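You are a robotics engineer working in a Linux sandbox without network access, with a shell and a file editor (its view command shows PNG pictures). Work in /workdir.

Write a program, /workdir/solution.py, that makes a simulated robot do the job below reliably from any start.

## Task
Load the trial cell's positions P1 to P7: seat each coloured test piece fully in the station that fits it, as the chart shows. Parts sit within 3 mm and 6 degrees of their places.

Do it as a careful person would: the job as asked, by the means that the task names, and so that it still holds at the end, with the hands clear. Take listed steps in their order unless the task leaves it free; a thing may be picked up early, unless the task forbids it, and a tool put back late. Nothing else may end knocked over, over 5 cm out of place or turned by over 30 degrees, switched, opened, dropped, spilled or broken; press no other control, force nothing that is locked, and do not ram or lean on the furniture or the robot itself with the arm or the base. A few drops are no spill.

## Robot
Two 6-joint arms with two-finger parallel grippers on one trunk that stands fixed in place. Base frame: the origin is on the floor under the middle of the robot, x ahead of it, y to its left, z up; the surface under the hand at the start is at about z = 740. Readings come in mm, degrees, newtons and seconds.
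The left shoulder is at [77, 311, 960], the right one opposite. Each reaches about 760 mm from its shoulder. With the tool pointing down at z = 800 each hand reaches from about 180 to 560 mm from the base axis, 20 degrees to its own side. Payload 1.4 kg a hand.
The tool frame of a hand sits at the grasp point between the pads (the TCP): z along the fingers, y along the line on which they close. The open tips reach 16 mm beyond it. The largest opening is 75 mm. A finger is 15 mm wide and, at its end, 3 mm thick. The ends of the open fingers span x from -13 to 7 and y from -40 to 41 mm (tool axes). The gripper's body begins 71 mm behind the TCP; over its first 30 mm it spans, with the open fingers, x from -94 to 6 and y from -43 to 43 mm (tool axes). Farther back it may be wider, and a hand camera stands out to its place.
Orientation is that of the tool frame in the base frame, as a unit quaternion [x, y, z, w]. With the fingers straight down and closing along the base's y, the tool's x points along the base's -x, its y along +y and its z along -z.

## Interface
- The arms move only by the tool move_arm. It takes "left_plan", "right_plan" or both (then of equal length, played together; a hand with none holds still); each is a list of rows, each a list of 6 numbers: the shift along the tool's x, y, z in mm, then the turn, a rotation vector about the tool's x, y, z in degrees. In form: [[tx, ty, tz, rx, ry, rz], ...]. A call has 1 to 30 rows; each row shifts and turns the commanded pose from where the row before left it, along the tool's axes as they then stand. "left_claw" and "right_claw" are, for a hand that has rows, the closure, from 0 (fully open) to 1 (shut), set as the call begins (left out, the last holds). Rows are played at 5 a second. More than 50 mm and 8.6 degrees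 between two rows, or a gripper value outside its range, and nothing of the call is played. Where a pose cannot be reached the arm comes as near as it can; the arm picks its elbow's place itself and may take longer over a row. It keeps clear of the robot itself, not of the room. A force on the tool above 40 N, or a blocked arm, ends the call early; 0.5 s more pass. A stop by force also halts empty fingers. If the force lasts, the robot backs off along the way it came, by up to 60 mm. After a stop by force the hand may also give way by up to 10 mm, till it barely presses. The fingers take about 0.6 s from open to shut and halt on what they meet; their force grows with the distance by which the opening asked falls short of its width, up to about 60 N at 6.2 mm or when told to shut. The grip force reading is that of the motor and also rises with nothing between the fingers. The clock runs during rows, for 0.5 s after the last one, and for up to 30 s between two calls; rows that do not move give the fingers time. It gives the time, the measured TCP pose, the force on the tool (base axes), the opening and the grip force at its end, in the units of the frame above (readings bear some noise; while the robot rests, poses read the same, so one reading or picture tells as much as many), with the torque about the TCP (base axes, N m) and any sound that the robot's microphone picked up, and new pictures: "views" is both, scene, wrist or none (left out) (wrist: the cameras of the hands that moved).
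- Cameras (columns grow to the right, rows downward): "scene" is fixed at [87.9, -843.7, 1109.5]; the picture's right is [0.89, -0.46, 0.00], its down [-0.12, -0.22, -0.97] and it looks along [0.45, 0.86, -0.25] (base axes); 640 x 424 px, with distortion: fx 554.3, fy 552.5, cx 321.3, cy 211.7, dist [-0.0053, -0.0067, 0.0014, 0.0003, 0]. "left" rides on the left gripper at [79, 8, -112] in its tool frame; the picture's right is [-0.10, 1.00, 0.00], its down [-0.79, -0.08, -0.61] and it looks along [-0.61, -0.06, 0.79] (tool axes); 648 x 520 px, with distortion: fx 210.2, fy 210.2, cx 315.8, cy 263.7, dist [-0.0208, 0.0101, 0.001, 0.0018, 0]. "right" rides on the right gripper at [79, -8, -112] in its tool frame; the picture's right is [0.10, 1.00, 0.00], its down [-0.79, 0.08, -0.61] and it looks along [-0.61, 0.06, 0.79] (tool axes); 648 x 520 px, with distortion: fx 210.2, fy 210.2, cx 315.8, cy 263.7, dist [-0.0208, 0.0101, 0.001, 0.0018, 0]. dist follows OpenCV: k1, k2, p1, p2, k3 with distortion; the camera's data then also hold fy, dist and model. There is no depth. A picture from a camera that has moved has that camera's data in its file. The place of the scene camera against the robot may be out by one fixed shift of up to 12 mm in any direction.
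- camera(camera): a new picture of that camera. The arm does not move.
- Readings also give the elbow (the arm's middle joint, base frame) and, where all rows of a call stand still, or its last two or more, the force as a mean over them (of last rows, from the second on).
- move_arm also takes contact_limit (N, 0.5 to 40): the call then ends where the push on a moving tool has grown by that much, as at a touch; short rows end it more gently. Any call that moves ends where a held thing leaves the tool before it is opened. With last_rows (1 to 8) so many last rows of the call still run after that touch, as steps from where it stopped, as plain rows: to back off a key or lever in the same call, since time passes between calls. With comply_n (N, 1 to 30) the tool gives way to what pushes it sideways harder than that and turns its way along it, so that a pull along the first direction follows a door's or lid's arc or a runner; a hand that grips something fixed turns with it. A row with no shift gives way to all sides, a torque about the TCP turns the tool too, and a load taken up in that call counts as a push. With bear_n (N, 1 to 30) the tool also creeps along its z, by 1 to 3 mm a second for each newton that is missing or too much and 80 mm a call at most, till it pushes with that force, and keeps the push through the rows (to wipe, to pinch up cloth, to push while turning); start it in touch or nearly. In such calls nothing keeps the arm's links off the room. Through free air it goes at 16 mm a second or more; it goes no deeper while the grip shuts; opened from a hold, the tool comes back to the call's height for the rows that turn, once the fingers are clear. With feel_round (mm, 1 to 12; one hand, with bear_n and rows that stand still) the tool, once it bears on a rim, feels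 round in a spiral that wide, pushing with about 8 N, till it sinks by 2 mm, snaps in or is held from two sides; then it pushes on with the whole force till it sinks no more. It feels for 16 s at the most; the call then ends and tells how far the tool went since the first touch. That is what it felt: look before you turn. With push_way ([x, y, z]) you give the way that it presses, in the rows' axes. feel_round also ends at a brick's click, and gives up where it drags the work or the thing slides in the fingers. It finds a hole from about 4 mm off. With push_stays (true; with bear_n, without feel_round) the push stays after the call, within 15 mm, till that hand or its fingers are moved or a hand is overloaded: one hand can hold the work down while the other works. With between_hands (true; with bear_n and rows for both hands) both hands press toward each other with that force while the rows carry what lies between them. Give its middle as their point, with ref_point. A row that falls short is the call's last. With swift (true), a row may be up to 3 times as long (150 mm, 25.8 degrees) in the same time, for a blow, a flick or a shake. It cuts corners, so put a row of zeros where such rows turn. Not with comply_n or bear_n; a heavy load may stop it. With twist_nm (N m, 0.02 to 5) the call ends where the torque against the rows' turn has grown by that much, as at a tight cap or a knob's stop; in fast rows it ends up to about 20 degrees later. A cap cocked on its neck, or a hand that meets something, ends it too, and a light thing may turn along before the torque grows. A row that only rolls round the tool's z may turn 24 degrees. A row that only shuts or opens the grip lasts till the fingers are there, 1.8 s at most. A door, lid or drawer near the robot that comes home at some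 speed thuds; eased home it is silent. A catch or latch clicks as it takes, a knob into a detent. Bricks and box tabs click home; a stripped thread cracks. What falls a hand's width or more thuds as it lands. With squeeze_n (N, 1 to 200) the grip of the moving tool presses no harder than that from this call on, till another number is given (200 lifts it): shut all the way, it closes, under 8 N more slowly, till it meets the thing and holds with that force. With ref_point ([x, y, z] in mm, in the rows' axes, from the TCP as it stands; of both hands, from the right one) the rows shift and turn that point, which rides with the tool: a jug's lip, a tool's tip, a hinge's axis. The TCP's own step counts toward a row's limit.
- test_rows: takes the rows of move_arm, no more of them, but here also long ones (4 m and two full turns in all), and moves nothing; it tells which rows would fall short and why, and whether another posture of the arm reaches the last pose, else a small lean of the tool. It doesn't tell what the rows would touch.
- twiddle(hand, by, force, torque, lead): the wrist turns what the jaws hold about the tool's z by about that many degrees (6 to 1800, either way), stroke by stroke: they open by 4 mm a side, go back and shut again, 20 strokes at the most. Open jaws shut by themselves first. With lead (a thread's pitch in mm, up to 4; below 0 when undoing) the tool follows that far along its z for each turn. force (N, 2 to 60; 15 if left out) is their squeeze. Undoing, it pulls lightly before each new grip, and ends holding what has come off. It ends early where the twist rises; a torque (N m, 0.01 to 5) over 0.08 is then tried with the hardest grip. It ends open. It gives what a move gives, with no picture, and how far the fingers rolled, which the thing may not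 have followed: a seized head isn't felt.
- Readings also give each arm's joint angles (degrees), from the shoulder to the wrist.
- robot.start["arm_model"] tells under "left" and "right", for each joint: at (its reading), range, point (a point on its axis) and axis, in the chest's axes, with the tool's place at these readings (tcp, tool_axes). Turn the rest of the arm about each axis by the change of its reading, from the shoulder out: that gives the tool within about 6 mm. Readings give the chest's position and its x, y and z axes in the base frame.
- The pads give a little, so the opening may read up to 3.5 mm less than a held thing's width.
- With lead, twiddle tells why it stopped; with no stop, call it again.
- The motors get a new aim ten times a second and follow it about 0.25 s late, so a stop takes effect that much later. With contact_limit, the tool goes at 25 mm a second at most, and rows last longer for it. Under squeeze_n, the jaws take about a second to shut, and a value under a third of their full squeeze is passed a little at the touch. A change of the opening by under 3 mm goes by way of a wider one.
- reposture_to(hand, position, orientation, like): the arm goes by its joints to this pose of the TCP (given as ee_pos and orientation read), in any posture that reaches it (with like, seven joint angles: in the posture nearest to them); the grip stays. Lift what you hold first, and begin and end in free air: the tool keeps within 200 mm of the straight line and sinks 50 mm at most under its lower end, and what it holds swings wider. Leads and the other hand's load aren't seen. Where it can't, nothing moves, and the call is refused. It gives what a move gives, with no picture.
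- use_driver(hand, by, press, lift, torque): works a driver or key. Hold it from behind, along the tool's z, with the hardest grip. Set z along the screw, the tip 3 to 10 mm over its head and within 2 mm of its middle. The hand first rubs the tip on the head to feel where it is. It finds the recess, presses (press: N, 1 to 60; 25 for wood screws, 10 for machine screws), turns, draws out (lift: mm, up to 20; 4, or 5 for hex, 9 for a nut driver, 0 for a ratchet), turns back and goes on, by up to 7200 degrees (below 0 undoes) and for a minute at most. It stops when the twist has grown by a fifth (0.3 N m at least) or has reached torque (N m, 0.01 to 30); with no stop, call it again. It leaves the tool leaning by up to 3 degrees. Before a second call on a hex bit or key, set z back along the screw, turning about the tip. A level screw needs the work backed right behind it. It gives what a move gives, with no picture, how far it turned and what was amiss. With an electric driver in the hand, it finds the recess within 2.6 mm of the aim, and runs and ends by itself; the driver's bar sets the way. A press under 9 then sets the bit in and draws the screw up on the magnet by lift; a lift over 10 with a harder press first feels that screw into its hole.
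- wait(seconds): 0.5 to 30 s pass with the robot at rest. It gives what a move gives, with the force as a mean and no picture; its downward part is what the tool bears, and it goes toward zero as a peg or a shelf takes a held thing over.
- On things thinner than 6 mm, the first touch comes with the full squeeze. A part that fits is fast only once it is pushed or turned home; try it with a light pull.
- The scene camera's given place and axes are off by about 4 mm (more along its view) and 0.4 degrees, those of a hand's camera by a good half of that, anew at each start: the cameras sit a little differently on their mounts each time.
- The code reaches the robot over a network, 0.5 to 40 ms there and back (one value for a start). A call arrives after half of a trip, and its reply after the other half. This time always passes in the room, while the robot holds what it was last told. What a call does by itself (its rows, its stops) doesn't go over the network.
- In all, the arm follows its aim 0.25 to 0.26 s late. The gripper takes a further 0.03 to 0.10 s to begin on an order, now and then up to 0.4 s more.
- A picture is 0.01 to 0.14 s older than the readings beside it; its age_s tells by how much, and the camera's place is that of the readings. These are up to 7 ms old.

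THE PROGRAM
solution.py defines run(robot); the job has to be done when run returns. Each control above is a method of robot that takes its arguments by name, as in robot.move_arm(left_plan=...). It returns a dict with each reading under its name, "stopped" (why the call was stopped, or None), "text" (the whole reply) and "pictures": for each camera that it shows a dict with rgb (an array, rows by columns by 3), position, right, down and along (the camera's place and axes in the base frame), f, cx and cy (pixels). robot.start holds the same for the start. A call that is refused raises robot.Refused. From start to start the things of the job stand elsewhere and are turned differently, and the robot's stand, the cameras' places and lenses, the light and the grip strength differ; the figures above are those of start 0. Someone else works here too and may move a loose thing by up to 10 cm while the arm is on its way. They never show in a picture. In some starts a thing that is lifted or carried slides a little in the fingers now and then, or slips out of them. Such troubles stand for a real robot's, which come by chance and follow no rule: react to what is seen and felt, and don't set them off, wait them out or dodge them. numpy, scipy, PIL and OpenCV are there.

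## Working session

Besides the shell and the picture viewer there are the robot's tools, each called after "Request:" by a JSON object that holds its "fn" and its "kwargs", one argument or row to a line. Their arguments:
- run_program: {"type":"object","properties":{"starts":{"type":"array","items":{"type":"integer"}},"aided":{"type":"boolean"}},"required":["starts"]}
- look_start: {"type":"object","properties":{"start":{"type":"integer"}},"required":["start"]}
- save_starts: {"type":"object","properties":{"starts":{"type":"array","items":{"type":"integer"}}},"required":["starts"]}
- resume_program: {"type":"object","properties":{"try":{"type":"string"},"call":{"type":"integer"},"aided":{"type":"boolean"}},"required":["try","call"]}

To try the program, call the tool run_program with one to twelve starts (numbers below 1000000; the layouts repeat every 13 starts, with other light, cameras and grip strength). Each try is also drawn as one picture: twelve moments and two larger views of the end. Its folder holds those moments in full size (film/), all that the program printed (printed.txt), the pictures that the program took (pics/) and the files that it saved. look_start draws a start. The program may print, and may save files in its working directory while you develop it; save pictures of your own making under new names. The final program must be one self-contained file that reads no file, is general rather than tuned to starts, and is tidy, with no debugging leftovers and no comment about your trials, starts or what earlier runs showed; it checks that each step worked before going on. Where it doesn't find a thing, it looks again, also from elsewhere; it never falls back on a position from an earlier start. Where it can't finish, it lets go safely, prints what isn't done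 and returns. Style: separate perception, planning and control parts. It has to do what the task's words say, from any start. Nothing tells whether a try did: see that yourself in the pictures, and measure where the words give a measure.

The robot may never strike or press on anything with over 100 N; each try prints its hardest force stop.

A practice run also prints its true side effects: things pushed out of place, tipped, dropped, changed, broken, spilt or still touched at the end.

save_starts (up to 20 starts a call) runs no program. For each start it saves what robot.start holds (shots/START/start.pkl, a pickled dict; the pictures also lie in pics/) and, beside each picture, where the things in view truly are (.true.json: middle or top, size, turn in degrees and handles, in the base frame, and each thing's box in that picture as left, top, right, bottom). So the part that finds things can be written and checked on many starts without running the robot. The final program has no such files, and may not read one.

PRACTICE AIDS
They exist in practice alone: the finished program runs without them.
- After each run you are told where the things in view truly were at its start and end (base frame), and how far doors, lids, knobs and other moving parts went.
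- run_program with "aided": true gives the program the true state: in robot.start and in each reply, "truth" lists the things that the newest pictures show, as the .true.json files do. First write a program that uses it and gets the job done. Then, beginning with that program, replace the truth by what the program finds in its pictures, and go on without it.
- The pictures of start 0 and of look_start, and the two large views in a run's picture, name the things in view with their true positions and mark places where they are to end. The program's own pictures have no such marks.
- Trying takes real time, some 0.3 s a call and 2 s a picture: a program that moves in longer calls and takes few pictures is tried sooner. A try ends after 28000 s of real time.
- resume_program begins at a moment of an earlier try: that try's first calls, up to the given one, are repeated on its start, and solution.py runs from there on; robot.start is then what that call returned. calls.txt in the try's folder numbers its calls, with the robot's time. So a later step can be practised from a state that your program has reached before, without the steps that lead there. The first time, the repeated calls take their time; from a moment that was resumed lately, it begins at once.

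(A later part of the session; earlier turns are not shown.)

Request:
{"fn": "run_program", "kwargs": {
  "starts": [64,65,66,67,68,69,70,71,72,73,74,75]
}}

```text
start 64: the program ran to its end; ended at 659 s after 384 calls; force stops 0; side effects: none; picture: runs/028_start64/film.png
truly, at the start (base frame, mm): round slug middle [505.0, 293.0, 767.0], turned 116.0 degrees; square block middle [566.0, -324.0, 767.0], turned 49.0 degrees; hollow bush middle [532.0, -417.0, 762.0], turned 34.0 degrees; hexagon plug middle [349.0, 140.0, 768.0], turned 175.0 degrees; short shaft middle [306.0, 379.0, 755.0], turned 69.0 degrees; flat key middle [412.0, 308.0, 764.0], turned 45.0 degrees; two-hole link middle [449.0, -213.0, 751.0], turned 86.0 degrees
truly, at the end (base frame, mm): round slug middle [511.0, 215.0, 787.0], turned 114.0 degrees; square block middle [608.0, 160.0, 837.0], turned 29.0 degrees; hollow bush middle [512.0, 105.0, 798.0], turned 94.0 degrees; hexagon plug middle [594.0, 50.0, 851.0], turned 148.0 degrees; short shaft middle [511.0, -5.0, 787.0], turned -70.0 degrees; flat key middle [608.0, -51.0, 823.0], turned 90.0 degrees; two-hole link middle [512.0, -115.0, 791.0], turned 50.0 degrees
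All seven pieces are seated.

start 65: the program ran to its end; ended at 754 s after 442 calls; force stops 0; side effects: none; picture: runs/028_start65/film.png
truly, at the start (base frame, mm): round slug middle [585.0, 316.0, 767.0], turned -40.0 degrees; square block middle [574.0, -347.0, 767.0], turned -90.0 degrees; hollow bush middle [561.0, -435.0, 762.0], turned 65.0 degrees; hexagon plug middle [382.0, 240.0, 768.0], turned -179.0 degrees; short shaft middle [471.0, 339.0, 755.0], turned 146.0 degrees; flat key middle [709.0, 290.0, 764.0], turned -170.0 degrees; two-hole link middle [435.0, -307.0, 751.0], turned -2.0 degrees
truly, at the end (base frame, mm): round slug middle [562.0, 165.0, 787.0], turned -56.0 degrees; square block middle [658.0, 110.0, 837.0], turned -60.0 degrees; hollow bush middle [562.0, 55.0, 798.0], turned 109.0 degrees; hexagon plug middle [644.0, 0.0, 851.0], turned 148.0 degrees; short shaft middle [562.0, -56.0, 787.0], turned 110.0 degrees; flat key middle [658.0, -101.0, 823.0], turned 90.0 degrees; two-hole link middle [562.0, -165.0, 791.0], turned 50.0 degrees
the left arm was stopped: stopped in row 13 (left hand): the held thing left the tool; the commanded pose is now the measured one
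All seven pieces are seated.

start 66: the program ran to its end; ended at 654 s after 357 calls; force stops 0; side effects: none; picture: runs/028_start66/film.png
truly, at the start (base frame, mm): round slug middle [557.0, 193.0, 767.0], turned 4.0 degrees; square block middle [725.0, -440.0, 767.0], turned 15.0 degrees; hollow bush middle [423.0, -309.0, 762.0], turned 12.0 degrees; hexagon plug middle [452.0, 394.0, 768.0], turned 165.0 degrees; short shaft middle [476.0, 228.0, 755.0], turned -179.0 degrees; flat key middle [777.0, 229.0, 764.0], turned -72.0 degrees; two-hole link middle [488.0, -116.0, 751.0], turned -76.0 degrees
truly, at the end (base frame, mm): round slug middle [611.0, 115.0, 787.0], turned 1.0 degrees; square block middle [708.0, 60.0, 837.0], turned 30.0 degrees; hollow bush middle [612.0, 5.0, 798.0], turned 38.0 degrees; hexagon plug middle [694.0, -51.0, 851.0], turned 148.0 degrees; short shaft middle [612.0, -106.0, 787.0], turned 110.0 degrees; flat key middle [708.0, -151.0, 823.0], turned 90.0 degrees; two-hole link middle [612.0, -215.0, 791.0], turned -130.0 degrees
All seven pieces are seated.

start 67: the program ran to its end; ended at 745 s after 416 calls; force stops 0; side effects: none; picture: runs/028_start67/film.png
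truly, at the start (base frame, mm): round slug middle [425.0, 162.0, 767.0], turned 18.0 degrees; square block middle [376.0, -229.0, 767.0], turned 96.0 degrees; hollow bush middle [337.0, -498.0, 762.0], turned 68.0 degrees; hexagon plug middle [491.0, 307.0, 768.0], turned -176.0 degrees; short shaft middle [574.0, 280.0, 755.0], turned 149.0 degrees; flat key middle [591.0, 170.0, 764.0], turned 132.0 degrees; two-hole link middle [582.0, -540.0, 751.0], turned -107.0 degrees
truly, at the end (base frame, mm): round slug middle [511.0, 65.0, 787.0], turned 1.0 degrees; square block middle [608.0, 10.0, 837.0], turned 120.0 degrees; hollow bush middle [512.0, -45.0, 798.0], turned 128.0 degrees; hexagon plug middle [594.0, -100.0, 851.0], turned 148.0 degrees; short shaft middle [512.0, -155.0, 787.0], turned 110.0 degrees; flat key middle [608.0, -201.0, 823.0], turned 90.0 degrees; two-hole link middle [512.0, -265.0, 791.0], turned -130.0 degrees
All seven pieces are seated.

start 68: the program ran to its end; ended at 1028 s after 637 calls; force stops 0; side effects: none; picture: runs/028_start68/film.png
truly, at the start (base frame, mm): round slug middle [471.0, 85.0, 767.0], turned 90.0 degrees; square block middle [583.0, -366.0, 767.0], turned 158.0 degrees; hollow bush middle [473.0, -193.0, 762.0], turned 55.0 degrees; hexagon plug middle [517.0, 137.0, 768.0], turned 90.0 degrees; short shaft middle [514.0, 262.0, 755.0], turned -141.0 degrees; flat key middle [413.0, 391.0, 764.0], turned -155.0 degrees; two-hole link middle [495.0, -22.0, 751.0], turned -155.0 degrees
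truly, at the end (base frame, mm): round slug middle [612.0, 215.0, 787.0], turned 106.0 degrees; square block middle [708.0, 160.0, 837.0], turned -58.0 degrees; hollow bush middle [613.0, 105.0, 798.0], turned 91.0 degrees; hexagon plug middle [694.0, 50.0, 851.0], turned 90.0 degrees; short shaft middle [612.0, -6.0, 787.0], turned 110.0 degrees; flat key middle [708.0, -51.0, 823.0], turned 89.0 degrees; two-hole link middle [613.0, -115.0, 791.0], turned -130.0 degrees
the blue block is not where it was
All seven pieces are seated.

start 69: the program ran to its end; ended at 604 s after 346 calls; force stops 0; side effects: none; picture: runs/028_start69/film.png
truly, at the start (base frame, mm): round slug middle [341.0, -171.0, 767.0], turned 58.0 degrees; square block middle [101.0, -693.0, 767.0], turned -85.0 degrees; hollow bush middle [230.0, -740.0, 762.0], turned -95.0 degrees; hexagon plug middle [655.0, -257.0, 768.0], turned 131.0 degrees; short shaft middle [606.0, -72.0, 755.0], turned -110.0 degrees; flat key middle [558.0, -146.0, 764.0], turned -81.0 degrees; two-hole link middle [104.0, -496.0, 751.0], turned 83.0 degrees
truly, at the end (base frame, mm): round slug middle [444.0, -352.0, 787.0], turned 1.0 degrees; square block middle [472.0, -458.0, 837.0], turned -15.0 degrees; hollow bush middle [365.0, -429.0, 798.0], turned 110.0 degrees; hexagon plug middle [385.0, -526.0, 851.0], turned 103.0 degrees; short shaft middle [288.0, -506.0, 787.0], turned 65.0 degrees; flat key middle [323.0, -607.0, 823.0], turned -135.0 degrees; two-hole link middle [210.0, -585.0, 791.0], turned 5.0 degrees; position chart middle [541.0, -716.0, 873.0], turned -142.0 degrees
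the right arm was stopped: stopped in row 9 (right hand): the held thing left the tool; the commanded pose is now the measured one
All seven pieces are seated.

start 70: the program ran to its end; ended at 639 s after 357 calls; force stops 0; side effects: none; picture: runs/028_start70/film.png
truly, at the start (base frame, mm): round slug middle [652.0, 311.0, 767.0], turned -98.0 degrees; square block middle [520.0, -314.0, 767.0], turned -32.0 degrees; hollow bush middle [426.0, -277.0, 762.0], turned -148.0 degrees; hexagon plug middle [481.0, 404.0, 768.0], turned 7.0 degrees; short shaft middle [458.0, 327.0, 755.0], turned 96.0 degrees; flat key middle [547.0, 436.0, 764.0], turned 105.0 degrees; two-hole link middle [507.0, -455.0, 751.0], turned -72.0 degrees
truly, at the end (base frame, mm): round slug middle [513.0, 165.0, 787.0], turned -115.0 degrees; square block middle [608.0, 110.0, 837.0], turned 30.0 degrees; hollow bush middle [512.0, 55.0, 798.0], turned -103.0 degrees; hexagon plug middle [594.0, 0.0, 851.0], turned -31.0 degrees; short shaft middle [511.0, -55.0, 787.0], turned 110.0 degrees; flat key middle [608.0, -101.0, 823.0], turned 90.0 degrees; two-hole link middle [512.0, -165.0, 791.0], turned 50.0 degrees
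the right arm was stopped: stopped in row 12 (right hand): the held thing left the tool; the commanded pose is now the measured one
All seven pieces are seated.

start 71: the program ran to its end; ended at 653 s after 377 calls; force stops 0; side effects: none; picture: runs/028_start71/film.png
truly, at the start (base frame, mm): round slug middle [555.0, 353.0, 767.0], turned 170.0 degrees; square block middle [740.0, -330.0, 767.0], turned -135.0 degrees; hollow bush middle [357.0, -285.0, 762.0], turned -137.0 degrees; hexagon plug middle [529.0, 247.0, 768.0], turned -148.0 degrees; short shaft middle [378.0, 115.0, 755.0], turned -68.0 degrees; flat key middle [608.0, 397.0, 764.0], turned -77.0 degrees; two-hole link middle [581.0, -278.0, 751.0], turned 18.0 degrees
truly, at the end (base frame, mm): round slug middle [562.0, 165.0, 787.0], turned 141.0 degrees; square block middle [658.0, 110.0, 837.0], turned -149.0 degrees; hollow bush middle [563.0, 55.0, 798.0], turned -122.0 degrees; hexagon plug middle [644.0, 0.0, 851.0], turned -148.0 degrees; short shaft middle [562.0, -56.0, 787.0], turned -70.0 degrees; flat key middle [658.0, -101.0, 823.0], turned 90.0 degrees; two-hole link middle [562.0, -166.0, 791.0], turned 50.0 degrees
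All seven pieces are seated.

start 72: the program ran to its end; ended at 716 s after 404 calls; force stops 0; side effects: none; picture: runs/028_start72/film.png
truly, at the start (base frame, mm): round slug middle [486.0, 353.0, 767.0], turned -164.0 degrees; square block middle [511.0, -392.0, 767.0], turned -53.0 degrees; hollow bush middle [665.0, -399.0, 762.0], turned 66.0 degrees; hexagon plug middle [532.0, 205.0, 768.0], turned -66.0 degrees; short shaft middle [397.0, 275.0, 755.0], turned 128.0 degrees; flat key middle [651.0, 186.0, 764.0], turned -93.0 degrees; two-hole link middle [399.0, -211.0, 751.0], turned -152.0 degrees
truly, at the end (base frame, mm): round slug middle [512.0, 65.0, 787.0], turned 165.0 degrees; square block middle [608.0, 10.0, 837.0], turned 30.0 degrees; hollow bush middle [512.0, -45.0, 798.0], turned 98.0 degrees; hexagon plug middle [594.0, -100.0, 851.0], turned -90.0 degrees; short shaft middle [512.0, -156.0, 787.0], turned 111.0 degrees; flat key middle [608.0, -201.0, 823.0], turned 90.0 degrees; two-hole link middle [512.0, -265.0, 791.0], turned -130.0 degrees
All seven pieces are seated.

start 73: the program ran to its end; ended at 681 s after 421 calls; force stops 0; side effects: none; picture: runs/028_start73/film.png
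truly, at the start (base frame, mm): round slug middle [547.0, 204.0, 767.0], turned -27.0 degrees; square block middle [704.0, -349.0, 767.0], turned -56.0 degrees; hollow bush middle [508.0, -494.0, 762.0], turned 100.0 degrees; hexagon plug middle [411.0, 187.0, 768.0], turned 19.0 degrees; short shaft middle [476.0, 348.0, 755.0], turned 157.0 degrees; flat key middle [579.0, 320.0, 764.0], turned -23.0 degrees; two-hole link middle [399.0, -282.0, 751.0], turned -138.0 degrees
truly, at the end (base frame, mm): round slug middle [561.0, 115.0, 787.0], turned -25.0 degrees; square block middle [658.0, 60.0, 837.0], turned -60.0 degrees; hollow bush middle [562.0, 5.0, 798.0], turned 147.0 degrees; hexagon plug middle [644.0, -50.0, 851.0], turned 32.0 degrees; short shaft middle [563.0, -106.0, 787.0], turned 110.0 degrees; flat key middle [658.0, -151.0, 823.0], turned -90.0 degrees; two-hole link middle [562.0, -215.0, 791.0], turned -130.0 degrees
All seven pieces are seated.

start 74: the program ran to its end; ended at 747 s after 428 calls; force stops 0; side effects: none; picture: runs/028_start74/film.png
truly, at the start (base frame, mm): round slug middle [459.0, 203.0, 767.0], turned -150.0 degrees; square block middle [547.0, -393.0, 767.0], turned 150.0 degrees; hollow bush middle [457.0, -376.0, 762.0], turned 74.0 degrees; hexagon plug middle [610.0, 205.0, 768.0], turned -119.0 degrees; short shaft middle [409.0, -13.0, 755.0], turned 93.0 degrees; flat key middle [450.0, 270.0, 764.0], turned 157.0 degrees; two-hole link middle [624.0, -506.0, 751.0], turned -179.0 degrees
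truly, at the end (base frame, mm): round slug middle [512.0, 115.0, 787.0], turned -21.0 degrees; square block middle [609.0, 60.0, 837.0], turned -150.0 degrees; hollow bush middle [512.0, 5.0, 798.0], turned 121.0 degrees; hexagon plug middle [594.0, -50.0, 851.0], turned -90.0 degrees; short shaft middle [512.0, -105.0, 787.0], turned 110.0 degrees; flat key middle [608.0, -151.0, 823.0], turned 90.0 degrees; two-hole link middle [512.0, -215.0, 791.0], turned -130.0 degrees
the left arm was stopped: stopped in row 19 (left hand): the held thing left the tool; the commanded pose is now the measured one
All seven pieces are seated.

start 75: the program ran to its end; ended at 606 s after 345 calls; force stops 0; side effects: none; picture: runs/028_start75/film.png
truly, at the start (base frame, mm): round slug middle [541.0, 295.0, 767.0], turned -56.0 degrees; square block middle [613.0, -246.0, 767.0], turned -100.0 degrees; hollow bush middle [517.0, -279.0, 762.0], turned 48.0 degrees; hexagon plug middle [538.0, 359.0, 768.0], turned -118.0 degrees; short shaft middle [588.0, 446.0, 755.0], turned -121.0 degrees; flat key middle [405.0, 362.0, 764.0], turned -93.0 degrees; two-hole link middle [458.0, -385.0, 751.0], turned 71.0 degrees
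truly, at the end (base frame, mm): round slug middle [512.0, 165.0, 787.0], turned -28.0 degrees; square block middle [608.0, 110.0, 837.0], turned -149.0 degrees; hollow bush middle [512.0, 55.0, 798.0], turned 92.0 degrees; hexagon plug middle [594.0, 0.0, 851.0], turned -148.0 degrees; short shaft middle [512.0, -55.0, 787.0], turned 110.0 degrees; flat key middle [608.0, -101.0, 823.0], turned -90.0 degrees; two-hole link middle [512.0, -165.0, 791.0], turned 50.0 degrees
All seven pieces are seated.
```

```bash
cd /workdir && python3 dev/sm.py 028 | cut -c1-260
```

```text
== 028_start64
  70 slug l l15 w34+24 c0.0 hp G32.5 u L1 11 1 1 in(-0.9 0.3 0.8)  Ssl.94(-0.7)
 129 block r l65 w28+24 c4.9 hp G27.2 uu L2 7 0 in(-0.9 0.0 1.0)  Sbl.95(0.7)
 207 bush r l40 w34+24 c0.9 hp G32.8 uu L-2 16 0 in(-0.6 -0.8 0.2)  Sbu.92(-0.6)
 280 plug l l15 w26+24 c0.1 hp G25.4 uu L-1 5 1 in(0.3 0.8 0.6)  Spl.85(-0.5)
 338 shaft l l25 w30+24 c4.3 ~~h~p G29.0 ~uu L-1 9 0 in(-0.8 -0.2 0.2)  Ssh.96(0.4 r4 ]) Ssh.94(0.2 r6 -0.4]) Ssh.91(0.2 r5 0.2])
 424 shaft l l25 w30+24 c2.2  Ssh.95(0.5 r5 0.2])hp G29.2 uu L-4 8 1 1 in(-0.6 -0.1 0.6)  Ssh.96(-0.2 r2 -0.1])
 477 key l l45 w44+24 c2.8 hp G43.3 [slid 3 -0 4 -0 2 0]uuu L1 1 1 in(-0.1 -0.9 1.6)  Ske.96(1.0)
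 557 link r l10 w24+24 c4.0 hp G23.1 uuu L0 12 2 0 in(-0.2 0.4 0.5)  Sli.97(-0.5) Ssl.93(0.6) Sbl.92(1.0) Sbu.78(-0.4) Spl.88(0.9) Ssh.91(0.1 r0 0.6]) Ske.93(0.9) Sli.88(-0.2)
All seven pieces are seated.

== 028_start65
  72 slug l l20 w34+24 c0.2 hp G32.5 uu L-0 10 1 1 in(-0.8 0.2 0.8)  Ssl.90(-0.1)
 141 block r l65 w28+24 c3.8 hp G27.2 [slid 3 0 1 -0 1 0]uuu L-0 4 1 1 in(-0.1 0.3 1.5)  Sbl.96(0.6)
 217 bush r l40 w34+24 c0.9 hp G32.8 u L0 19 4 0 in(-0.4 0.0 0.0)  Sbu.90(-0.1)
 279 plug l l35 w26+24 c0.7 hp G25.5 uuu L-1 8 1 in(0.2 0.6 0.6)  Spl.86(-0.2)
 348 shaft l l50 w30+24 c6.9 hp G29.0 
   !!370.8 STOP t: 370.8
     
   !!370.8 MISHAP the left arm was stopped: stopped in row 13 (left hand): the held thing left the tool; the commanded pose is now the measured one
      S-
 382 shaft l l50 w30+24 c6.7 hp G29.2 uu L-0 9 2 1 1 0 in(1.0 -0.2 0.3)  Ssh.89(0.6 r15 0.1]) Ssh.94(-0.3 r16 -0.3]) Ssh.90(-0.1 r15 0.2])
 464 shaft l l51 w30+24 c7.3 
   !!471.9 NOTE astray [ 0.2  0.3 -1.8  0.3  0.1  0. ]
      Ssh.96(0.5 r15 0.1])hp G29.2 uu L1 10 0 in(-0.9 0.2 0.2)  Ssh.96(0.5 r1 0.2])
 519 key l l50 w16+24 c9.3 RELAY hppp G15.5 u L2 2
 584 key r l50 w44+24 c2.9 hp G43.0 uuuu L-0 2 1 2 in(-0.6 -0.7 1.2)  Ske.95(0.9)
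 661 link r l15 w24+24 c3.8 hp G23.3 uu L0 9 1 0 in(-0.1 0.2 0.3)  Sli.89(-0.1) Ssl.91(-0.4) Sbl.89(1.1) Sbu.76(-0.3) Spl.84(0.2) Ssh.97(-0.1 r-1 1.1]) Ske.90(1.1) Sli.81(0.6)
the left arm was stopped: stopped in row 13 (left hand): the held thing left the tool; the commanded pose is now the measured one
All seven pieces are seated.

== 028_start66
  68 slug l l30 w34+24 c0.4 hp G32.4 uu L-0 8 1 0 in(-0.9 -0.1 0.8)  Ssl.96(-0.2)
 116 block r l65 w28+24 c7.4 hp G27.2 u
   !!181.2 NOTE creep [ 0.1  0.4  1.  -1.3  0.6  0. ]
     uuu L-2 0 in(-0.7 0.3 1.0)  Sbl.99(2.0)
 201 bush r l40 w34+24 c1.0 hp G33.1 uuuu L-1 14 0 in(-1.1 -0.7 0.2)  Sbu.92(-0.3)
 272 plug l l45 w26+24 c1.9 hp G25.5 uu L0 16 16 in(0.2 0.3 16.1) uu L-3 4 0 in(0.2 0.4 0.6)  Spl.76(0.1)
 356 shaft l l45 w30+24 c17.4 hp G29.2 u L-2 7 0 in(-0.3 0.4 0.4)  Ssh.96(0.2 r-0 0.7])
 412 key l l60 w46+12 c23.9 RELAY hp G44.9 uu L1 -0
 496 key r l55 w44+24 c3.3 hp G43.1 u L-1 1 1 in(-0.3 -0.3 1.2)  Ske.91(0.9)
 552 link r l30 w24+24 c4.3 hp G23.2 uu L-0 6 0 in(0.1 -0.2 0.4)  Sli.90(0.1) Ssl.92(-0.8) Sbl.89(1.2) Sbu.74(-0.2) Ssh.97(-0.3 r-0 0.5]) Sli.80(0.4) Spl.91(-0.1) Ske.94(1.2)
All seven pieces are seated.

== 028_start67
  82 slug l l15 w34+24 c0.0 hp G32.9 u L-1 7 0? in(-0.9 0.8 0.5)  Ssl.88(-0.8)
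 128 block r l45 w28+24 c1.2 hp G27.3 uuu L-0 6 1 1 in(-0.5 0.3 1.2)  Sbl.91(1.4)
 207 bush r l20 w34+24 c0.1 hp G32.8 u L-2 17 2 -0 in(-0.7 -0.5 0.1)  Sbu.90(-0.2)
 281 plug l l35 w26+24 c0.7 hp G25.5 uuu L-1 8 0 in(-0.0 0.4 0.4)  Spl.79(-0.2)
 344 shaft l l45 w30+24 c5.6 
 352 shaft l l45 w30+24 c5.8 hp G29.0 uuu L-2 5 1 in(0.8 0.4 0.7)  Ssh.90(0.5 r14 ]) Ssh.93(-0.2 r16 ]) Ssh.94(-0.5 r13 0.6])
 449 shaft r l16 w30+24 c2.8  Ssh.91(-0.4 r15 0.4])hp G29.3 uuu L-1 11 3 1 in(-0.1 -0.5 0.8)  Ssh.79(0.2 r2 0.4])
 503 key l l30 w16+24 c8.7 RELAY hp G15.3 ~[slid 2 1 -7 0 -2 0][slid 3 0 2 0 3 0]uu L0 -0
 592 key r l30 w44+24 c2.4 hp G43.5 u L-4 1 1 in(-0.6 -0.4 1.2)  Ske.96(0.7)
 663 link r l30 w64+11 c13.0 ~h~p G63.7 uu L-3 5 1 in(-0.4 1.0 0.6)  Sli.90(0.2) Ssl.86(-1.4) Sbl.86(1.5) Sbu.72(-0.1) Spl.96(-0.1) Ssh.98(0.1 r1 0.3]) Ske.95(-0.1) Sli.90(-0.1)
All seven pieces are seated.

== 028_start68
  78 slug l l30 w34+24 c0.4 hp G32.9 u L-1 8 1 1 in(-0.6 0.2 1.1)  Ssl.95(0.3)
 124 block r l20 w28+24 c11.7 RELAY hp G27.4 u L1 1
 188 block l l60 w38+12 c7.5 
   !!204.0 MISHAP the blue block is not where it was
      S-
 215 block l l60 w38+12 c9.1 hp G37.3 uu L0 17 17 in(0.1 0.4 16.8) uuu L0 17 17 in(0.0 0.3 16.9) uu L-1 16 16 in(-1.0 1.3 15.7) uu L1 19 19 in(3.1 -4.6 18.7) uu L-0 17 17 in(-0.3 0.3 17.1) uuuuuuu L-0 17 17 in(0.3 0.3 16.8) u L1 17 17 in(0.2 -0.3 17.1) uuu L1 
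 460 bush l l50 w34+24 c1.6 hp G32.8 uu L-1 29 29 in(-0.3 -0.2 28.9) u L-2 29 29 in(-0.4 0.2 28.8) uu L-2 18 8 0 in(-0.2 0.2 0.3)  Sbu.92(-0.0)
   !!565.8 NOTE astray [ 0.2 -0.1  1.8 -0.7 -0.   0.2]
     
 573 plug l l40 w26+24 c0.9 hp G25.4 uuuu L-1 8 1 in(0.1 0.3 0.7)  Spl.75(-0.0)
 651 shaft l l55 w30+24 c11.7 hp G29.1 u L-0 9 0 in(-0.2 -0.1 0.4)  Ssh.97(0.5 r-7 -0.1]) Ssh.91(0.3 r-7 -0.3]) Ssh.90(0.6 r-8 0.7])
 735 shaft l l66 w30+24 c21.5  Ssh.91(0.5 r-8 ])hp G29.1 uu L-2 8 0 in(0.5 0.1 0.1)  Ssh.93(0.4 r-0 0.1])
 791 key l l10 w16+24 c20.4 RELAY hp G15.5 [slid 1 -0 6 -0 -0 -0]uu L-2 -3
 845 key r l65 w46+12 c16.4 hp G44.9 uuu L-1 2 1 in(0.0 -0.6 0.8)  Ske.89(1.3)
 923 link r l35 w24+24 c3.8 hp G23.3 uuuu L1 7 1 in(-0.1 -0.3 0.5)  Sli.90(0.0) Ssl.92(0.8) Sbl.89(1.4) Sbu.81(-0.2) Spl.69(0.1) Ssh.94(-0.2 r-1 0.4]) Sli.88(0.4) Ske.94(0.7)
the blue block is not where it was
All seven pieces are seated.

== 028_start69
  62 slug r l10 w34+24 c0.0 hp G33.0 uu L-0 11 4 2 2 in(-0.5 -0.1 1.5)  Ssl.96(1.0)
 130 block r l10 w28+24 c0.0 hp G27.3 [slid -1 -0 5 -0 1 0]uu L-1 7 0 in(-0.2 0.2 0.6)  Sbl.98(1.2)
 191 bush r l15 w34+24 c1.1 hp G33.0 uu?u L-0 24 16 6 -0 in(-0.7 0.5 -0.7)  Sbu.88(0.3)
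 265 plug r l35 w26+24 c0.7 ~~h~p G25.2 ~?uu?u L-0 12 6 0 in(0.1 0.1 0.4)  Spl.94(0.2)
 337 shaft r l40 w30+24 c7.4 ~
   !!349.4 NOTE astray [ 0.1 -0.8  1.8 -1.3  0.1  0.1]
     ~h~p~p G29.2 ~uu L1 16 9 3 0 in(-0.6 -0.4 0.2)  Ssh.98(0.1 r1 0.4])
 425 key r l15 w44+24 c1.4 ~~h~p G43.5 ~u L-0 9 1 1 in(-0.8 -0.3 0.9)  Ske.89(0.2)
 493 link r l30 w24+24 c4.0 hp G23.7 
   !!509.1 STOP t: 509.1
     
   !!509.1 MISHAP the right arm was stopped: stopped in row 9 (right hand): the held thing left the tool; the commanded pose is now the measured one
      S-
 519 link r l30 w24+24 c4.0 hpp G23.5 uu L-1 10 5 1 -0 in(-0.6 -0.2 -0.1)  Sli.00(-0.9) Ssl.95(0.4) Sbl.99(0.8) Sbu.88(-1.6) Spl.83(-0.4) S- Ske.76(-0.1) Ssh.93(-0.7 r0 0.1]) Sli.92(0.1)
the right arm was stopped: stopped in row 9 (right hand): the held thing left the tool; the commanded pose is now the measured one
All seven pieces are seated.

== 028_start70
  74 slug l l40 w34+24 c0.9 hpp G32.7 uu L-2 8 1 1 in(0.4 0.1 1.0)  Ssl.95(0.8)
 166 block r l55 w28+24 c2.8 hpp G27.3 
   !!192.2 STOP t: 192.2
     
   !!192.2 MISHAP the right arm was stopped: stopped in row 12 (right hand): the held thing left the tool; the commanded pose is now the measured one
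      S-
 206 block r l20 w28+24 c7.7 ~h~p G27.2 [slid 2 0 2 0 3 -0]u L0 4 2 2 in(1.4 0.4 1.2)  Sbl.93(0.1)
 282 bush r l30 w34+24 c0.4 hp G33.1 ?u?uu L-4 14 0? in(-0.3 -0.5 0.2)  Sbu.89(-0.7)
 346 plug l l25 w26+24 c0.3 hp G25.4 u L0 7 0 in(-0.1 0.4 0.3)  Spl.91(-0.3)
 412 shaft l l35 w30+24 c5.6 hp G29.2 u L-0 12 0 in(-1.0 -0.4 0.5)  Ssh.95(0.1 r0 0.1])
 472 key l l60 w44+24 c3.2 hp G43.3 uu L-3 2 -1 in(-0.3 -0.4 0.8)  Ske.86(1.3)
 548 link r l5 w24+24 c3.6 ~~h~p G23.5 ~?u L-2 4 0 in(-0.4 0.3 0.5)  Sli.95(-0.4) Ssl.89(2.0) Sbl.94(1.1) Sbu.76(0.0) Spl.91(1.2) Ssh.91(0.1 r-0 0.1]) Ske.88(0.6) Sli.84(0.2)
the right arm was stopped: stopped in row 12 (right hand): the held thing left the tool; the commanded pose is now the measured one
All seven pieces are seated.

== 028_start71
  75 slug l l20 w34+24 c0.1 hp G32.9 uu L1 10 1 1 in(-0.7 0.5 0.9)  Ssl.94(-0.4)
 132 block r l65 w28+24 c12.6 hp G27.2 uu L-1 16 16 in(-0.1 -0.0 16.5) uu L-0 16 16 in(-0.2 0.3 16.4) uu L-0 4 1 1 in(-0.3 -0.3 0.9)  Sbl.99(0.8)
 252 bush r l40 w34+24 c1.0 hp G33.1 uu L-3 19 2 -0 in(0.0 0.3 -0.0)  Sbu.93(0.1)
 319 plug l l30 w26+24 c0.5 hp G25.7 uu L-1 5 0 in(-0.4 -0.0 0.2)  Spl.81(-0.3)
 388 shaft l l45 w30+24 c5.9 hp G28.9 u L-2 0 in(-1.5 -0.2 0.8)  Ssh.97(0.8 r1 0.1])
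 439 key l l25 w44+24 c8.0 RELAY hp G43.3 u L0 0
 496 key r l55 w44+24 c3.2 hp G43.3 uu L-4 1 in(-0.2 -0.5 1.0)  Ske.94(1.1)
 564 link r l25 w24+24 c3.7 hp G23.4 uuuu L0 11 1 in(-0.7 0.1 0.5)  Sli.91(-0.6) Ssl.95(-0.7) Sbl.89(1.3) Sbu.75(-0.3) Spl.82(0.5) Ssh.95(-0.3 r1 0.6]) Ske.95(0.6) Sli.81(-0.0)
All seven pieces are seated.

== 028_start72
  74 slug l l15 w34+24 c0.0 hp G32.4 [slid 0 -0 5 -0 2 0]uu L2 10 1? in(-0.4 0.2 0.3)  Ssl.85(-0.2)
 142 block r l50 w28+24 c1.9 hp G27.7 [slid 2 0 4 -0 -1 0]uu L-2 5 1 0 in(-0.3 0.6 1.3)  Sbl.87(1.2)
 207 bush r l40 w34+24 c0.9 hp G33.1 [slid 2 0 1 0 -1 -0]uu L-2 20 7 -0 in(-0.6 -0.4 0.2)  Sbu.90(0.0)
 299 plug l l35 w26+24 c0.7 hp G25.5 uu L-2 9 0? in(0.2 0.8 0.5)  Spl.70(-0.3)
 362 shaft l l50 w30+24 c6.7 hp G29.2 uu L1 7 0 in(0.6 0.1 0.2)  Ssh.93(0.6 r-6 ]) Ssh.93(0.2 r-7 1.3]) Ssh.93(0.7 r-6 ])
 449 shaft l l49 w30+24 c9.9  Ssh.96(0.5 r-6 -0.2])hp G29.2 uu L-1 7 0 in(-0.8 -0.1 0.4)  Ssh.95(0.6 r2 0.7])
 505 key l l35 w44+24 c8.6 RELAY hp G43.4 u L0 -1
 559 key r l35 w44+24 c2.5 hp G43.3 uu L-0 7 1 1 in(-0.2 0.2 1.1)  Ske.93(1.4)
 629 link r l5 w24+24 c3.6 hp G23.3 [slid -0 0 4 -0 -1 0]uu L-1 9 0 in(-0.1 0.6 0.3)  Sli.98(-0.4) Ssl.86(-0.4) Sbl.88(1.1) Sbu.74(-0.3) Spl.93(-0.3) Ssh.96(0.3 r0 1.2]) Sli.79(-0.4) Ske.94(1.1)
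All seven pieces are seated.

== 028_start73
  74 slug l l20 w34+24 c0.1 hp G32.6 u L1 9 1 1 in(-0.9 0.5 1.1)  Ssl.93(-0.3)
 120 block r l60 w28+24 c4.0 hp G27.5 uu L-0 3 0 in(0.0 0.4 1.0)  Sbl.97(0.7)
 199 bush r l35 w34+24 c0.6 hp G33.1 u L-3 16 2 0 in(-0.0 0.0 0.1)  Sbu.94(-0.0)
 260 plug l l35 w26+24 c0.7 hp G24.9 uuuu L-2 5 0 in(-0.2 0.0 0.4)  Spl.88(-0.1)
 345 shaft l l45 w30+24 c6.7 hp G29.2 u
   !!393.3 NOTE creep [ 0.1 -0.  -1.   0.3 -0.  -0. ]
     u
   !!401.6 NOTE creep [ 0.   0.  -1.9  1.4 -0.4 -0. ]
     uu
   !!409.1 NOTE creep [-0.1 -0.4 -1.7  0.4 -0.4 -0. ]
     uuuuu L-1 4 0 in(0.2 0.1 0.5)  Ssh.95(0.8 r-2 0.1])
 448 key l l15 w16+24 c7.1 RELAY hp G15.5 u L1 1
 500 key r l50 w44+24 c2.9 hp G43.3 [slid 2 0 2 0 2 -0]uuu L1 14 13 2 2 in(-0.1 -1.7 1.4)  Ske.86(0.8)
 581 link r l20 w24+24 c3.8 h~p G23.4 uuuu L1 10 0 in(-0.9 0.3 0.5)  Sli.86(-0.5) Ssl.91(0.4) Sbl.89(1.3) Sbu.76(-0.1) Spl.93(-0.3) Ssh.98(0.6 r-3 0.4]) Ske.82(1.2) Sli.84(-0.1)
All seven pieces are seated.

== 028_start74
  77 slug l l10 w34+24 c0.1 hpp G33.1 
   !!104.7 STOP t: 104.7
     
   !!104.7 MISHAP the left arm was stopped: stopped in row 19 (left hand): the held thing left the tool; the commanded pose is now the measured one
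      S- S- S- S-
   !!131.5 NOTE located red slug 0.82 [-51.8 170.1  16.7] [-1.   0.2  0. ] 3
     
 158 slug l l27 w34+24 c8.5 hp G32.9 u L-3 8 0 in(-0.9 0.5 0.7)  Ssl.95(0.4)
 233 block r l50 w28+24 c2.2 hp G27.3 uu L-1 6 2 1 in(-1.3 0.0 1.4)  Sbl.89(1.3)
 307 bush r l25 w34+24 c0.2 hp G33.3 uu L1 22 7 1 in(-0.3 -0.0 0.3)  Sbu.87(0.2)
 378 plug l l45 w26+24 c2.1 hp G25.5 uu L1 7 1 in(0.6 1.4 1.0)  Spl.73(0.0)
 443 shaft r l16 w30+24 c12.8 hp G29.4 uu L0 14 4 0 in(0.2 -0.4 0.1)  Ssh.91(-0.7 r6 -0.5]) Ssh.95(0.1 r5 -0.8]) Ssh.92(0.4 r5 ])
 523 shaft r l7 w30+24 c14.8  Ssh.93(1.2 r4 -0.5])hp G29.6 uuu L-1 9 2 2 in(-0.3 -0.4 1.8)  Ssh.83(-0.3 r2 0.1])
 573 key r l60 w44+24 c3.2 ~~h~p G43.1 ~u L-1 4 0 in(-0.3 -0.5 0.9)  Ske.91(1.3)
 632 link r l35 w24+24 c3.9 hp G23.2 uu L1 12 4 0 in(-0.8 -0.0 0.4)  Sli.92(-0.3) Ssl.92(-0.9) Sbl.87(2.2) S- Spl.81(1.3) Ssh.96(-0.2 r1 0.6]) Ske.91(1.4) Sli.84(-0.1) Sbl.82(1.0) Sbu.92(-0.2)
the left arm was stopped: stopped in row 19 (left hand): the held thing left the tool; the commanded pose is now the measured one
All seven pieces are seated.

== 028_start75
  79 slug l l15 w34+24 c0.1 hp G32.2 u L-1 7 0 in(-0.5 0.2 0.4)  Ssl.91(-0.5)
 136 block r l60 w28+24 c8.2 hp G27.3 
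   !!154.9 NOTE astray [-0.1  0.3 -1.5  1.8 -0.2 -0.1]
     uu L-1 5 1 2 in(-0.4 -0.4 1.2)  Sbl.98(0.7)
 217 bush r l30 w34+24 c0.6 hp G33.0 uu L-4 16 0 in(-0.6 -0.8 0.2)  Sbu.90(-0.1)
 274 plug l l20 w26+24 c0.1 hp G25.6 uuuu?uu L-1 13 3 -0 in(-0.5 -0.7 -0.5)  Spl.82(0.6)
 373 shaft l l30 w30+24 c4.7 ~~h~p G29.3 ~uuu L-2 12 0 in(-0.8 -0.6 0.2)  Ssh.92(0.3 r0 0.1])
 446 key l l55 w44+24 c3.0 hp G43.5 uu L-2 1 in(-0.7 -0.9 0.9)  Ske.92(1.2)
 515 link r l10 w24+24 c4.1 ~~h~p G23.3 ~uu L-4 4 0 in(0.3 0.3 0.3)  Sli.94(-0.2) Ssl.87(0.7) Sbl.86(1.3) Sbu.68(-0.4) Spl.79(0.9) Ssh.96(0.2 r1 0.3]) Ske.92(0.6) Sli.83(0.3)
All seven pieces are seated.
```

View /workdir/runs/028_start68/film.png

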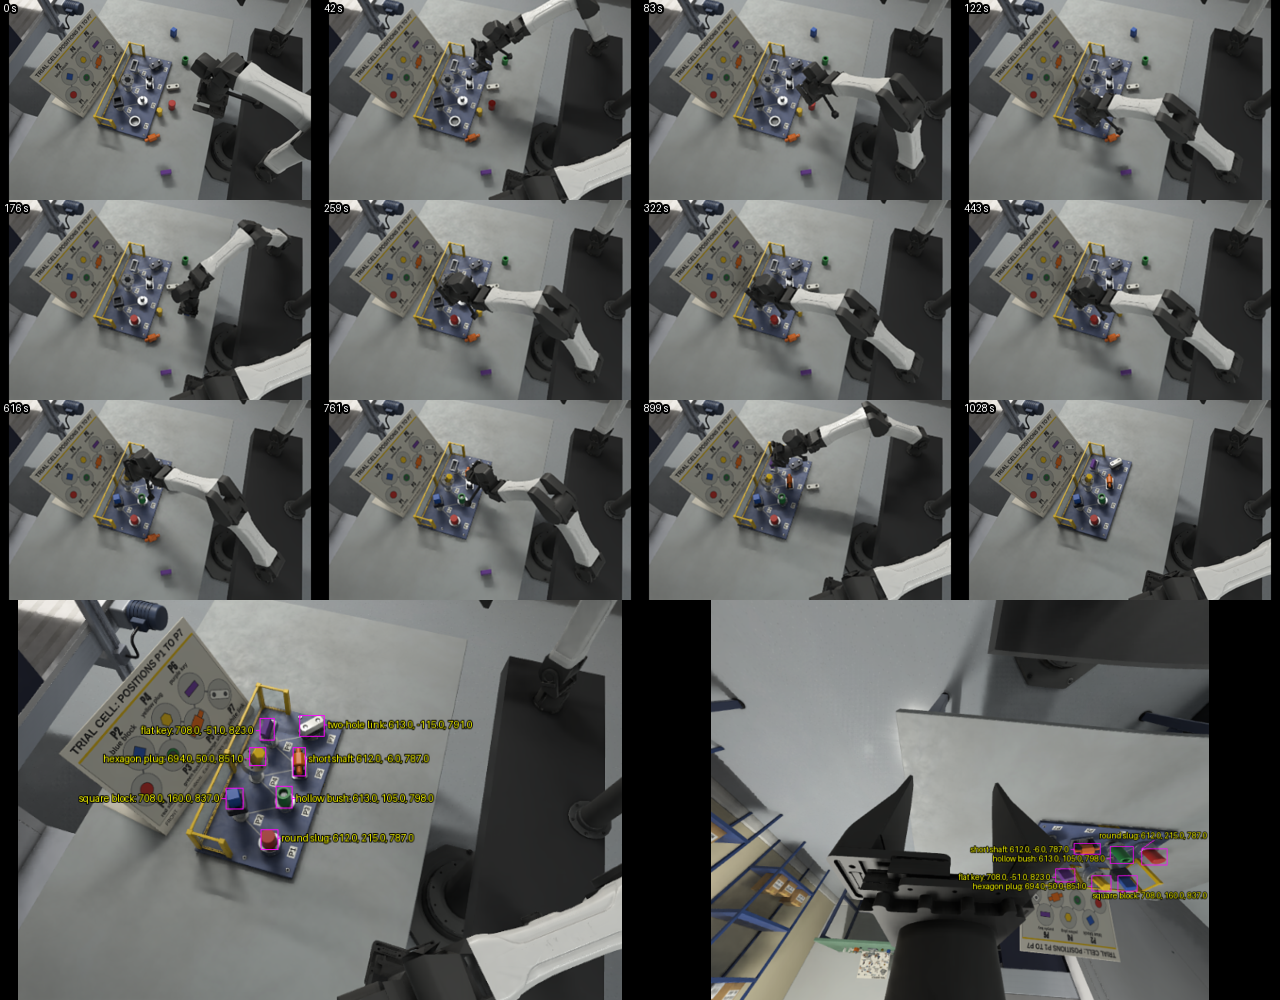

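```bash
cd /workdir && awk '$1>120 && $1<462' runs/028_start68/log.txt | grep -v "^ *[0-9.]* v[0-9]" | cut -c1-150 | grep -v "line_up" | head -110; ls runs/028_start68/dbg | grep block | head -60 | tr '\n' ' '
```

```text
 124.0   STATION red slug q0.95 g0.9 [ 0.1 -0.   0.3  1.2  1.4 -0.1] 
 124.0 PLAN blue block right lean 20 w28+24 c11.7 [ -30.8 -414.    27.2] -> [-220.   40.   15.]
 136.8   spot blue block 0.90 [ -28.3 -414.1   16.2    0.1    0.2   67.7]
 138.9   track blue block 0.90 [ -28.3 -413.5   16.2    0.2    0.2   67.5] 
 138.9   pick blue block h40 [-0.7 -0.3  3.2  0.1 -0.   0.5]
 144.0   track blue block 0.91 [ -28.2 -412.7   15.7    0.2    0.1   67.3] 
 144.0   pick blue block h0 [-0.1 -0.2 -0.5  0.3  0.3  0.4]
 145.3 GRIP blue block 27.4 want 28 at [ 1.8  0.2 10.8]
 147.8   held q0.67 chg [-1.6  0.1 -2.4 -0.  -2.5  0.2]  [ -29.3 -413.7   70.5] 
 165.2   held q0.73 chg [-0.8  0.   0.3 -0.1  1.5  0.1]  [-221.2   40.2   70.8] 
 170.8   held q0.68 chg [-1.6 -0.1  1.5 -0.1  1.2  0.1]  [-219.    43.4   25.4] 
 173.0   lowered [-2.1  1.9  1.3 -0.1 -0.1  0.3] F [-6.5, -9.1, 2.2]
 175.7   pressed [-0.7  0.3  1.2  0.1  0.2  0. ] F [-0.9, 0.3, 0.2]
 181.2   spot blue block 0.91 [-220.4   41.3   16.    -0.1    0.2    0.2]
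 187.7 PLAN blue block left lean 60 w38+12 c7.5 [-221.    42.1   36.3] -> None
 204.0   spot yellow plug 0.85 [-97.5  88.1  16.2   0.2   0.   30.9]
 204.0   track blue block 0.15 [-219.2   38.6   16.7   -0.1    0.2   -0.9] 
 204.0 MISHAP the blue block is not where it was
 215.4   STATION blue block q0.00 g1.9 [0. 0. 0. 0. 0. 0.] 
 215.4   spot blue block 0.88 [-317.5   55.    17.1    0.    -0.    -1. ]
 215.4 PLAN blue block left lean 60 w38+12 c9.1 [-318.2   55.7   37.4] -> None
 224.1   spot blue block 0.77 [-319.2   55.4   16.5    0.1    0.    87.9]
 227.0   track blue block 0.76 [-319.3   55.    15.6    0.1   -0.1   87.7] 
 227.0   pick blue block h31 [ 2.4  0.6  4.2 -0.3 -0.2  0.8]
 232.8   track blue block 0.76 [-319.    54.8   13.     0.    -0.2   87.8] 
 232.8   pick blue block h0 [0.4 0.2 2.3 0.  0.2 0. ]
 233.9 GRIP blue block 37.3 want 38.5 at [19.  -0.4 12.1]
 238.0   held q0.88 chg [-1.   0.   1.2 -0.5 -1.9 -0.4]  [-318.5   54.8   69.4] 
 263.3   held q0.86 chg [-0.3  0.   0.4  0.4 -0.9  0. ]  [ 91.9 105.5 136. ] 
 268.9   held q0.80 chg [ 0.   0.   0.1 -0.1 -0.6 -0.2]  [ 95.6 107.3 115.2] 
 273.6   held q0.75 chg [-0.  -0.  -0.1 -1.2 -1.4 -0.9]  [ 98.9 110.  118.2] 
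 275.7   lowered [ 0.4  0.6  0.5  0.3 -0.1  1. ] F [-5.6, 1.0, 1.3]
 278.4   pressed [-0.8  0.6 17.   0.1 -0.2  0.3] F [3.0, -0.3, 2.1]
 281.1   pressed [-0.7  0.1 16.6  0.  -0.2  0.1] F [-4.3, 1.5, 2.7]
 281.1   held q0.77 chg [ 0.9  0.1 -0.9  0.3 -0.   0.3]  [ 95.9 110.3 100.8] 
 281.1   inside [ 0.1  0.4 16.8 -0.  -0.3  0.1] F [-4.3, 1.5, 2.7]
 286.5   held q0.76 chg [-0.   0.  -0.   0.4 -0.5  0.2]  [ 95.2 108.2 112.9] 
 294.1   held q0.74 chg [-0.1 -0.   0.1 -0.8 -0.9 -0.6]  [ 98.9 110.1 116.6] 
 296.1   held q0.79 chg [-0.   0.  -0.1  0.4 -0.7  0.1]  [ 98.2 109.4 116.1] 
 298.1   lowered [ 0.2  0.4  0.2  0.1 -0.3  0.4] F [-5.1, 1.4, 1.9]
 300.8   pressed [ 0.5 -0.5 17.2  0.3 -0.1  0.3] F [-7.5, 2.1, 2.8]
 303.6   pressed [-0.   0.1 16.8  0.  -0.2  0.3] F [-6.4, 1.4, 1.9]
 303.6   held q0.78 chg [ 1.4 -0.  -1.4 -3.1  0.4 -1.6]  [ 96.  110.2 100.9] 
 303.6   inside [ 0.   0.3 16.9  0.  -0.2  0.8] F [-6.4, 1.4, 1.9]
 309.0   held q0.74 chg [-0.1  0.1  0.   0.6 -0.4  0.4]  [ 93.3 108.8 109.5] 
 314.8   held q0.76 chg [-0.   0.  -0.   0.8 -0.4  0.4]  [ 96.4 110.4 112.4] 
 316.7   lowered [ 0.3  0.8 -0.7  0.4 -0.2  0.3] F [-3.9, 1.1, 0.7]
 319.4   pressed [ 0.6  1.  15.6  0.  -0.1  0. ] F [0.5, -0.1, 2.1]
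 322.1   pressed [-0.6 -0.7 15.7  0.1 -0.2 -0.2] F [-4.2, 0.9, 3.2]
 322.1   held q0.80 chg [ 1.2 -0.  -1.3 -2.6  0.5 -1.4]  [ 94.6 110.5  99.7] 
 322.1   inside [-1.   1.3 15.7  0.1 -0.3  0.4] F [-4.2, 0.9, 3.2]
 327.7   held q0.78 chg [-0.1  0.  -0.   0.8 -0.4  0.4]  [ 98.  108.4 112.5] 
 328.8   held q0.77 chg [-0.2  0.   0.1  0.1 -0.6 -0. ]  [ 99.9 108.2 114.4] 
 332.1   lowered [ 1.  -1.2  1.4 -0.2 -0.2  0.1] F [-9.9, 1.7, 1.6]
 335.1   pressed [ 0.8 -2.7 18.9 -0.5 -0.4  0.1] F [0.0, 0.2, 1.1]
 337.9   pressed [ 2.1 -2.3 18.8 -0.6 -0.5  0. ] F [0.3, 0.2, 1.4]
 337.9   held q0.65 chg [ 0.5  0.1 -0.4  0.8  0.3  0.6]  [100.8 107.7 102.7] 
 337.9   inside [ 3.1 -4.6 18.7 -0.7 -0.5 -0.2] F [0.3, 0.2, 1.4]
 343.3   held q0.79 chg [-0.2  0.1  0.2  0.7  0.   0.4]  [ 96.9 110.4 111.4] 
 345.3   held q0.76 chg [-0.1  0.1  0.1  0.5 -0.2  0.3]  [ 97.5 109.7 112.2] 
 347.1   lowered [-0.4  0.7 -0.   0.2  0.2 -0.4] F [-8.0, 1.2, 0.6]
 349.9   pressed [-0.4  1.5 17.   0.1  0.1 -0.2] F [-1.8, 0.5, 2.6]
 352.8   pressed [-0.7  0.6 16.9 -0.1  0.1 -0.3] F [-4.9, 1.3, 4.1]
 352.8   held q0.74 chg [ 0.8  0.1 -0.8  0.7  0.5  0.6]  [ 95.8 110.2 101.1] 
 352.8   inside [-0.3  0.3 17.1 -0.1  0.1  2.6] F [-4.9, 1.3, 4.1]
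 358.1   held q0.80 chg [-0.  -0.1 -0.3 -2.4 -0.6 -1.5]  [ 95.6 109.3 110.6] 
 360.3   held q0.85 chg [-0.1  0.   0.   0.8 -0.4  0.3]  [ 98.6 107.7 114.2] 
 364.1   held q0.84 chg [-0.   0.   0.   0.7 -0.2  0.3]  [ 97.3 110.4 112.2] 
 366.1   held q0.85 chg [ 0.1  0.  -0.3  0.8 -0.8  0.4]  [ 97.7 108.5 113.4] 
 373.3   held q0.88 chg [ 0.   0.1 -0.2  0.7 -1.   0.2]  [ 99.6 109.7 113.9] 
 376.3   held q0.80 chg [ 0.   0.  -0.   0.5 -0.3  0.2]  [ 97.5 108.8 112.3] 
 378.4   held q0.83 chg [ 0.   0.  -0.   0.5 -0.3  0.2]  [ 98.2 110.2 112.5] 
 380.2   lowered [-0.6 -0.3 -0.5  0.2  0.1 -0.1] F [-4.0, 1.4, 1.3]
 382.9   pressed [-0.8 -0.5 16.6  0.  -0.  -0.1] F [0.3, -0.4, 2.3]
 385.7   pressed [ 1.  -0.2 17.2  0.1  0.4  0.1] F [-5.6, 0.7, 4.5]
 385.7   held q0.79 chg [ 1.3 -0.  -1.4 -2.7  0.7 -1.5]  [ 96.6 110.5 100.8] 
 385.7   inside [ 0.3  0.3 16.8  0.2  0.5 -2.5] F [-5.6, 0.7, 4.5]
 391.1   held q0.72 chg [-0.   0.1 -0.1  0.8 -0.1  0.4]  [ 96.5 107.6 107.6] 
 392.9   lowered [-0.3  0.1  0.6  0.4  0.3 -0.1] F [-7.4, 0.5, 1.8]
 395.8   pressed [ 2.3  0.8 17.3  0.1  0.2  0.1] F [-6.6, 1.3, 2.1]
 398.5   pressed [ 1.   0.7 17.1 -0.   0.1 -0.1] F [-2.1, 0.3, 3.2]
 398.5   held q0.83 chg [ 1.1 -0.  -1.1 -2.5  1.3 -1.3]  [ 96.6 109.9 101.1] 
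 398.5   inside [ 0.2 -0.3 17.1 -0.   0.   0.3] F [-2.1, 0.3, 3.2]
 404.0   held q0.76 chg [-0.3  0.   0.2  0.3  0.2  0.1]  [ 96.5 109.9 110.5] 
 411.6   held q0.84 chg [-0.1  0.   0.   0.8 -0.2  0.4]  [ 98.7 110.2 112.9] 
 412.7   held q0.81 chg [-0.1  0.   0.1  0.8  0.1  0.5]  [ 98.5 110.8 112.6] 
 414.6   lowered [ 0.6 -0.5  1.1  0.3 -0.1 -0.1] F [-10.3, 1.6, 1.2]
 417.3   pressed [-2.7 -2.4 16.7 -0.1  0.  -0.5] F [0.1, 0.5, 2.4]
 420.0   pressed [-2.4 -2.7 16.9 -0.2  0.  -0.4] F [-3.3, 0.1, 2.9]
 420.0   held q0.79 chg [ 1.2 -0.  -1.4 -2.4  0.3 -1.3]  [ 96.2 110.  100.9] 
 420.0   inside [ 0.  -0.1 16.9 -0.3  0.   0.1] F [-3.3, 0.1, 2.9]
 425.5   held q0.78 chg [-0.1  0.1  0.1  1.   0.1  0.6]  [ 94.1 108.9 111.9] 
 427.6   held q0.80 chg [-0.1  0.1  0.1  0.9  0.2  0.5]  [ 94.9 111.5 112.1] 
 429.6   held q0.81 chg [-0.1  0.   0.1  0.8  0.2  0.4]  [ 95.  111.6 112.2] 
 430.8   held q0.81 chg [-0.1  0.   0.1  0.8  0.2  0.5]  [ 94.7 110.5 112.2] 
 432.6   lowered [-0.1 -0.2 -0.4  0.4  0.   0.1] F [-2.5, 1.5, 0.6]
 435.4   pressed [ 1.9 -1.2  8.2  0.2 -0.2 -0.1] F [0.9, 0.3, -0.4]
 438.1   pressed [ 0.7 -1.9  4.7  0.  -0.3 -0.2] F [4.2, -1.3, 1.7]
 440.8   pressed [ 0.3 -1.9  0.2 -0.3 -0.5 -0.2] F [-1.0, 0.9, 4.0]
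 440.8   held q0.80 chg [ 0.9  0.1 -0.9  0.6  0.9  0.5]  [ 94.6 110.5  84.8] 
 440.8   inside [-0.9  1.1  0.8 -0.4 -0.6 -0.1] F [-1.0, 0.9, 4.0]
 446.5   STATION blue block q0.84 g0.7 [-0.1  0.2  1.   1.3 -0.7  0.5] 
 459.5 PLAN green bush left lean 50 w34+24 c1.6 [-139.2 -241.3   23.5] -> None
010_v19_spot_block.jpg 011_v20_track_block.jpg 012_v21_track_block.jpg 013_v22_held_block.jpg 014_v23_held_block.jpg 015_v24_held_block.jpg 016_v25_spot_block.jpg 018_v27_track_block.jpg 019_v28_station_block.jpg 020_v28_spot_block.jpg 021_v29_spot_block.jpg 022_v30_track_block.jpg 023_v31_track_block.jpg 024_v32_held_block.jpg 025_v33_held_block.jpg 026_v34_held_block.jpg 027_v35_held_block.jpg 028_v36_held_block.jpg 029_v37_held_block.jpg 030_v38_held_block.jpg 031_v39_held_block.jpg 032_v40_held_block.jpg 033_v41_held_block.jpg 034_v42_held_block.jpg 035_v43_held_block.jpg 036_v44_held_block.jpg 037_v45_held_block.jpg 038_v46_held_block.jpg 039_v47_held_block.jpg 040_v48_held_block.jpg 041_v49_held_block.jpg 042_v50_held_block.jpg 043_v51_held_block.jpg 044_v52_held_block.jpg 045_v53_held_block.jpg 046_v54_held_block.jpg 047_v55_held_block.jpg 048_v56_held_block.jpg 049_v57_held_block.jpg 050_v58_held_block.jpg 051_v59_held_block.jpg 052_v60_held_block.jpg 053_v61_held_block.jpg 054_v62_held_block.jpg 055_v63_held_block.jpg 056_v64_held_block.jpg 057_v65_held_block.jpg 058_v66_held_block.jpg 059_v67_held_block.jpg 060_v68_held_block.jpg 061_v69_station_block.jpg 140_v148_station_block.jpg 
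```

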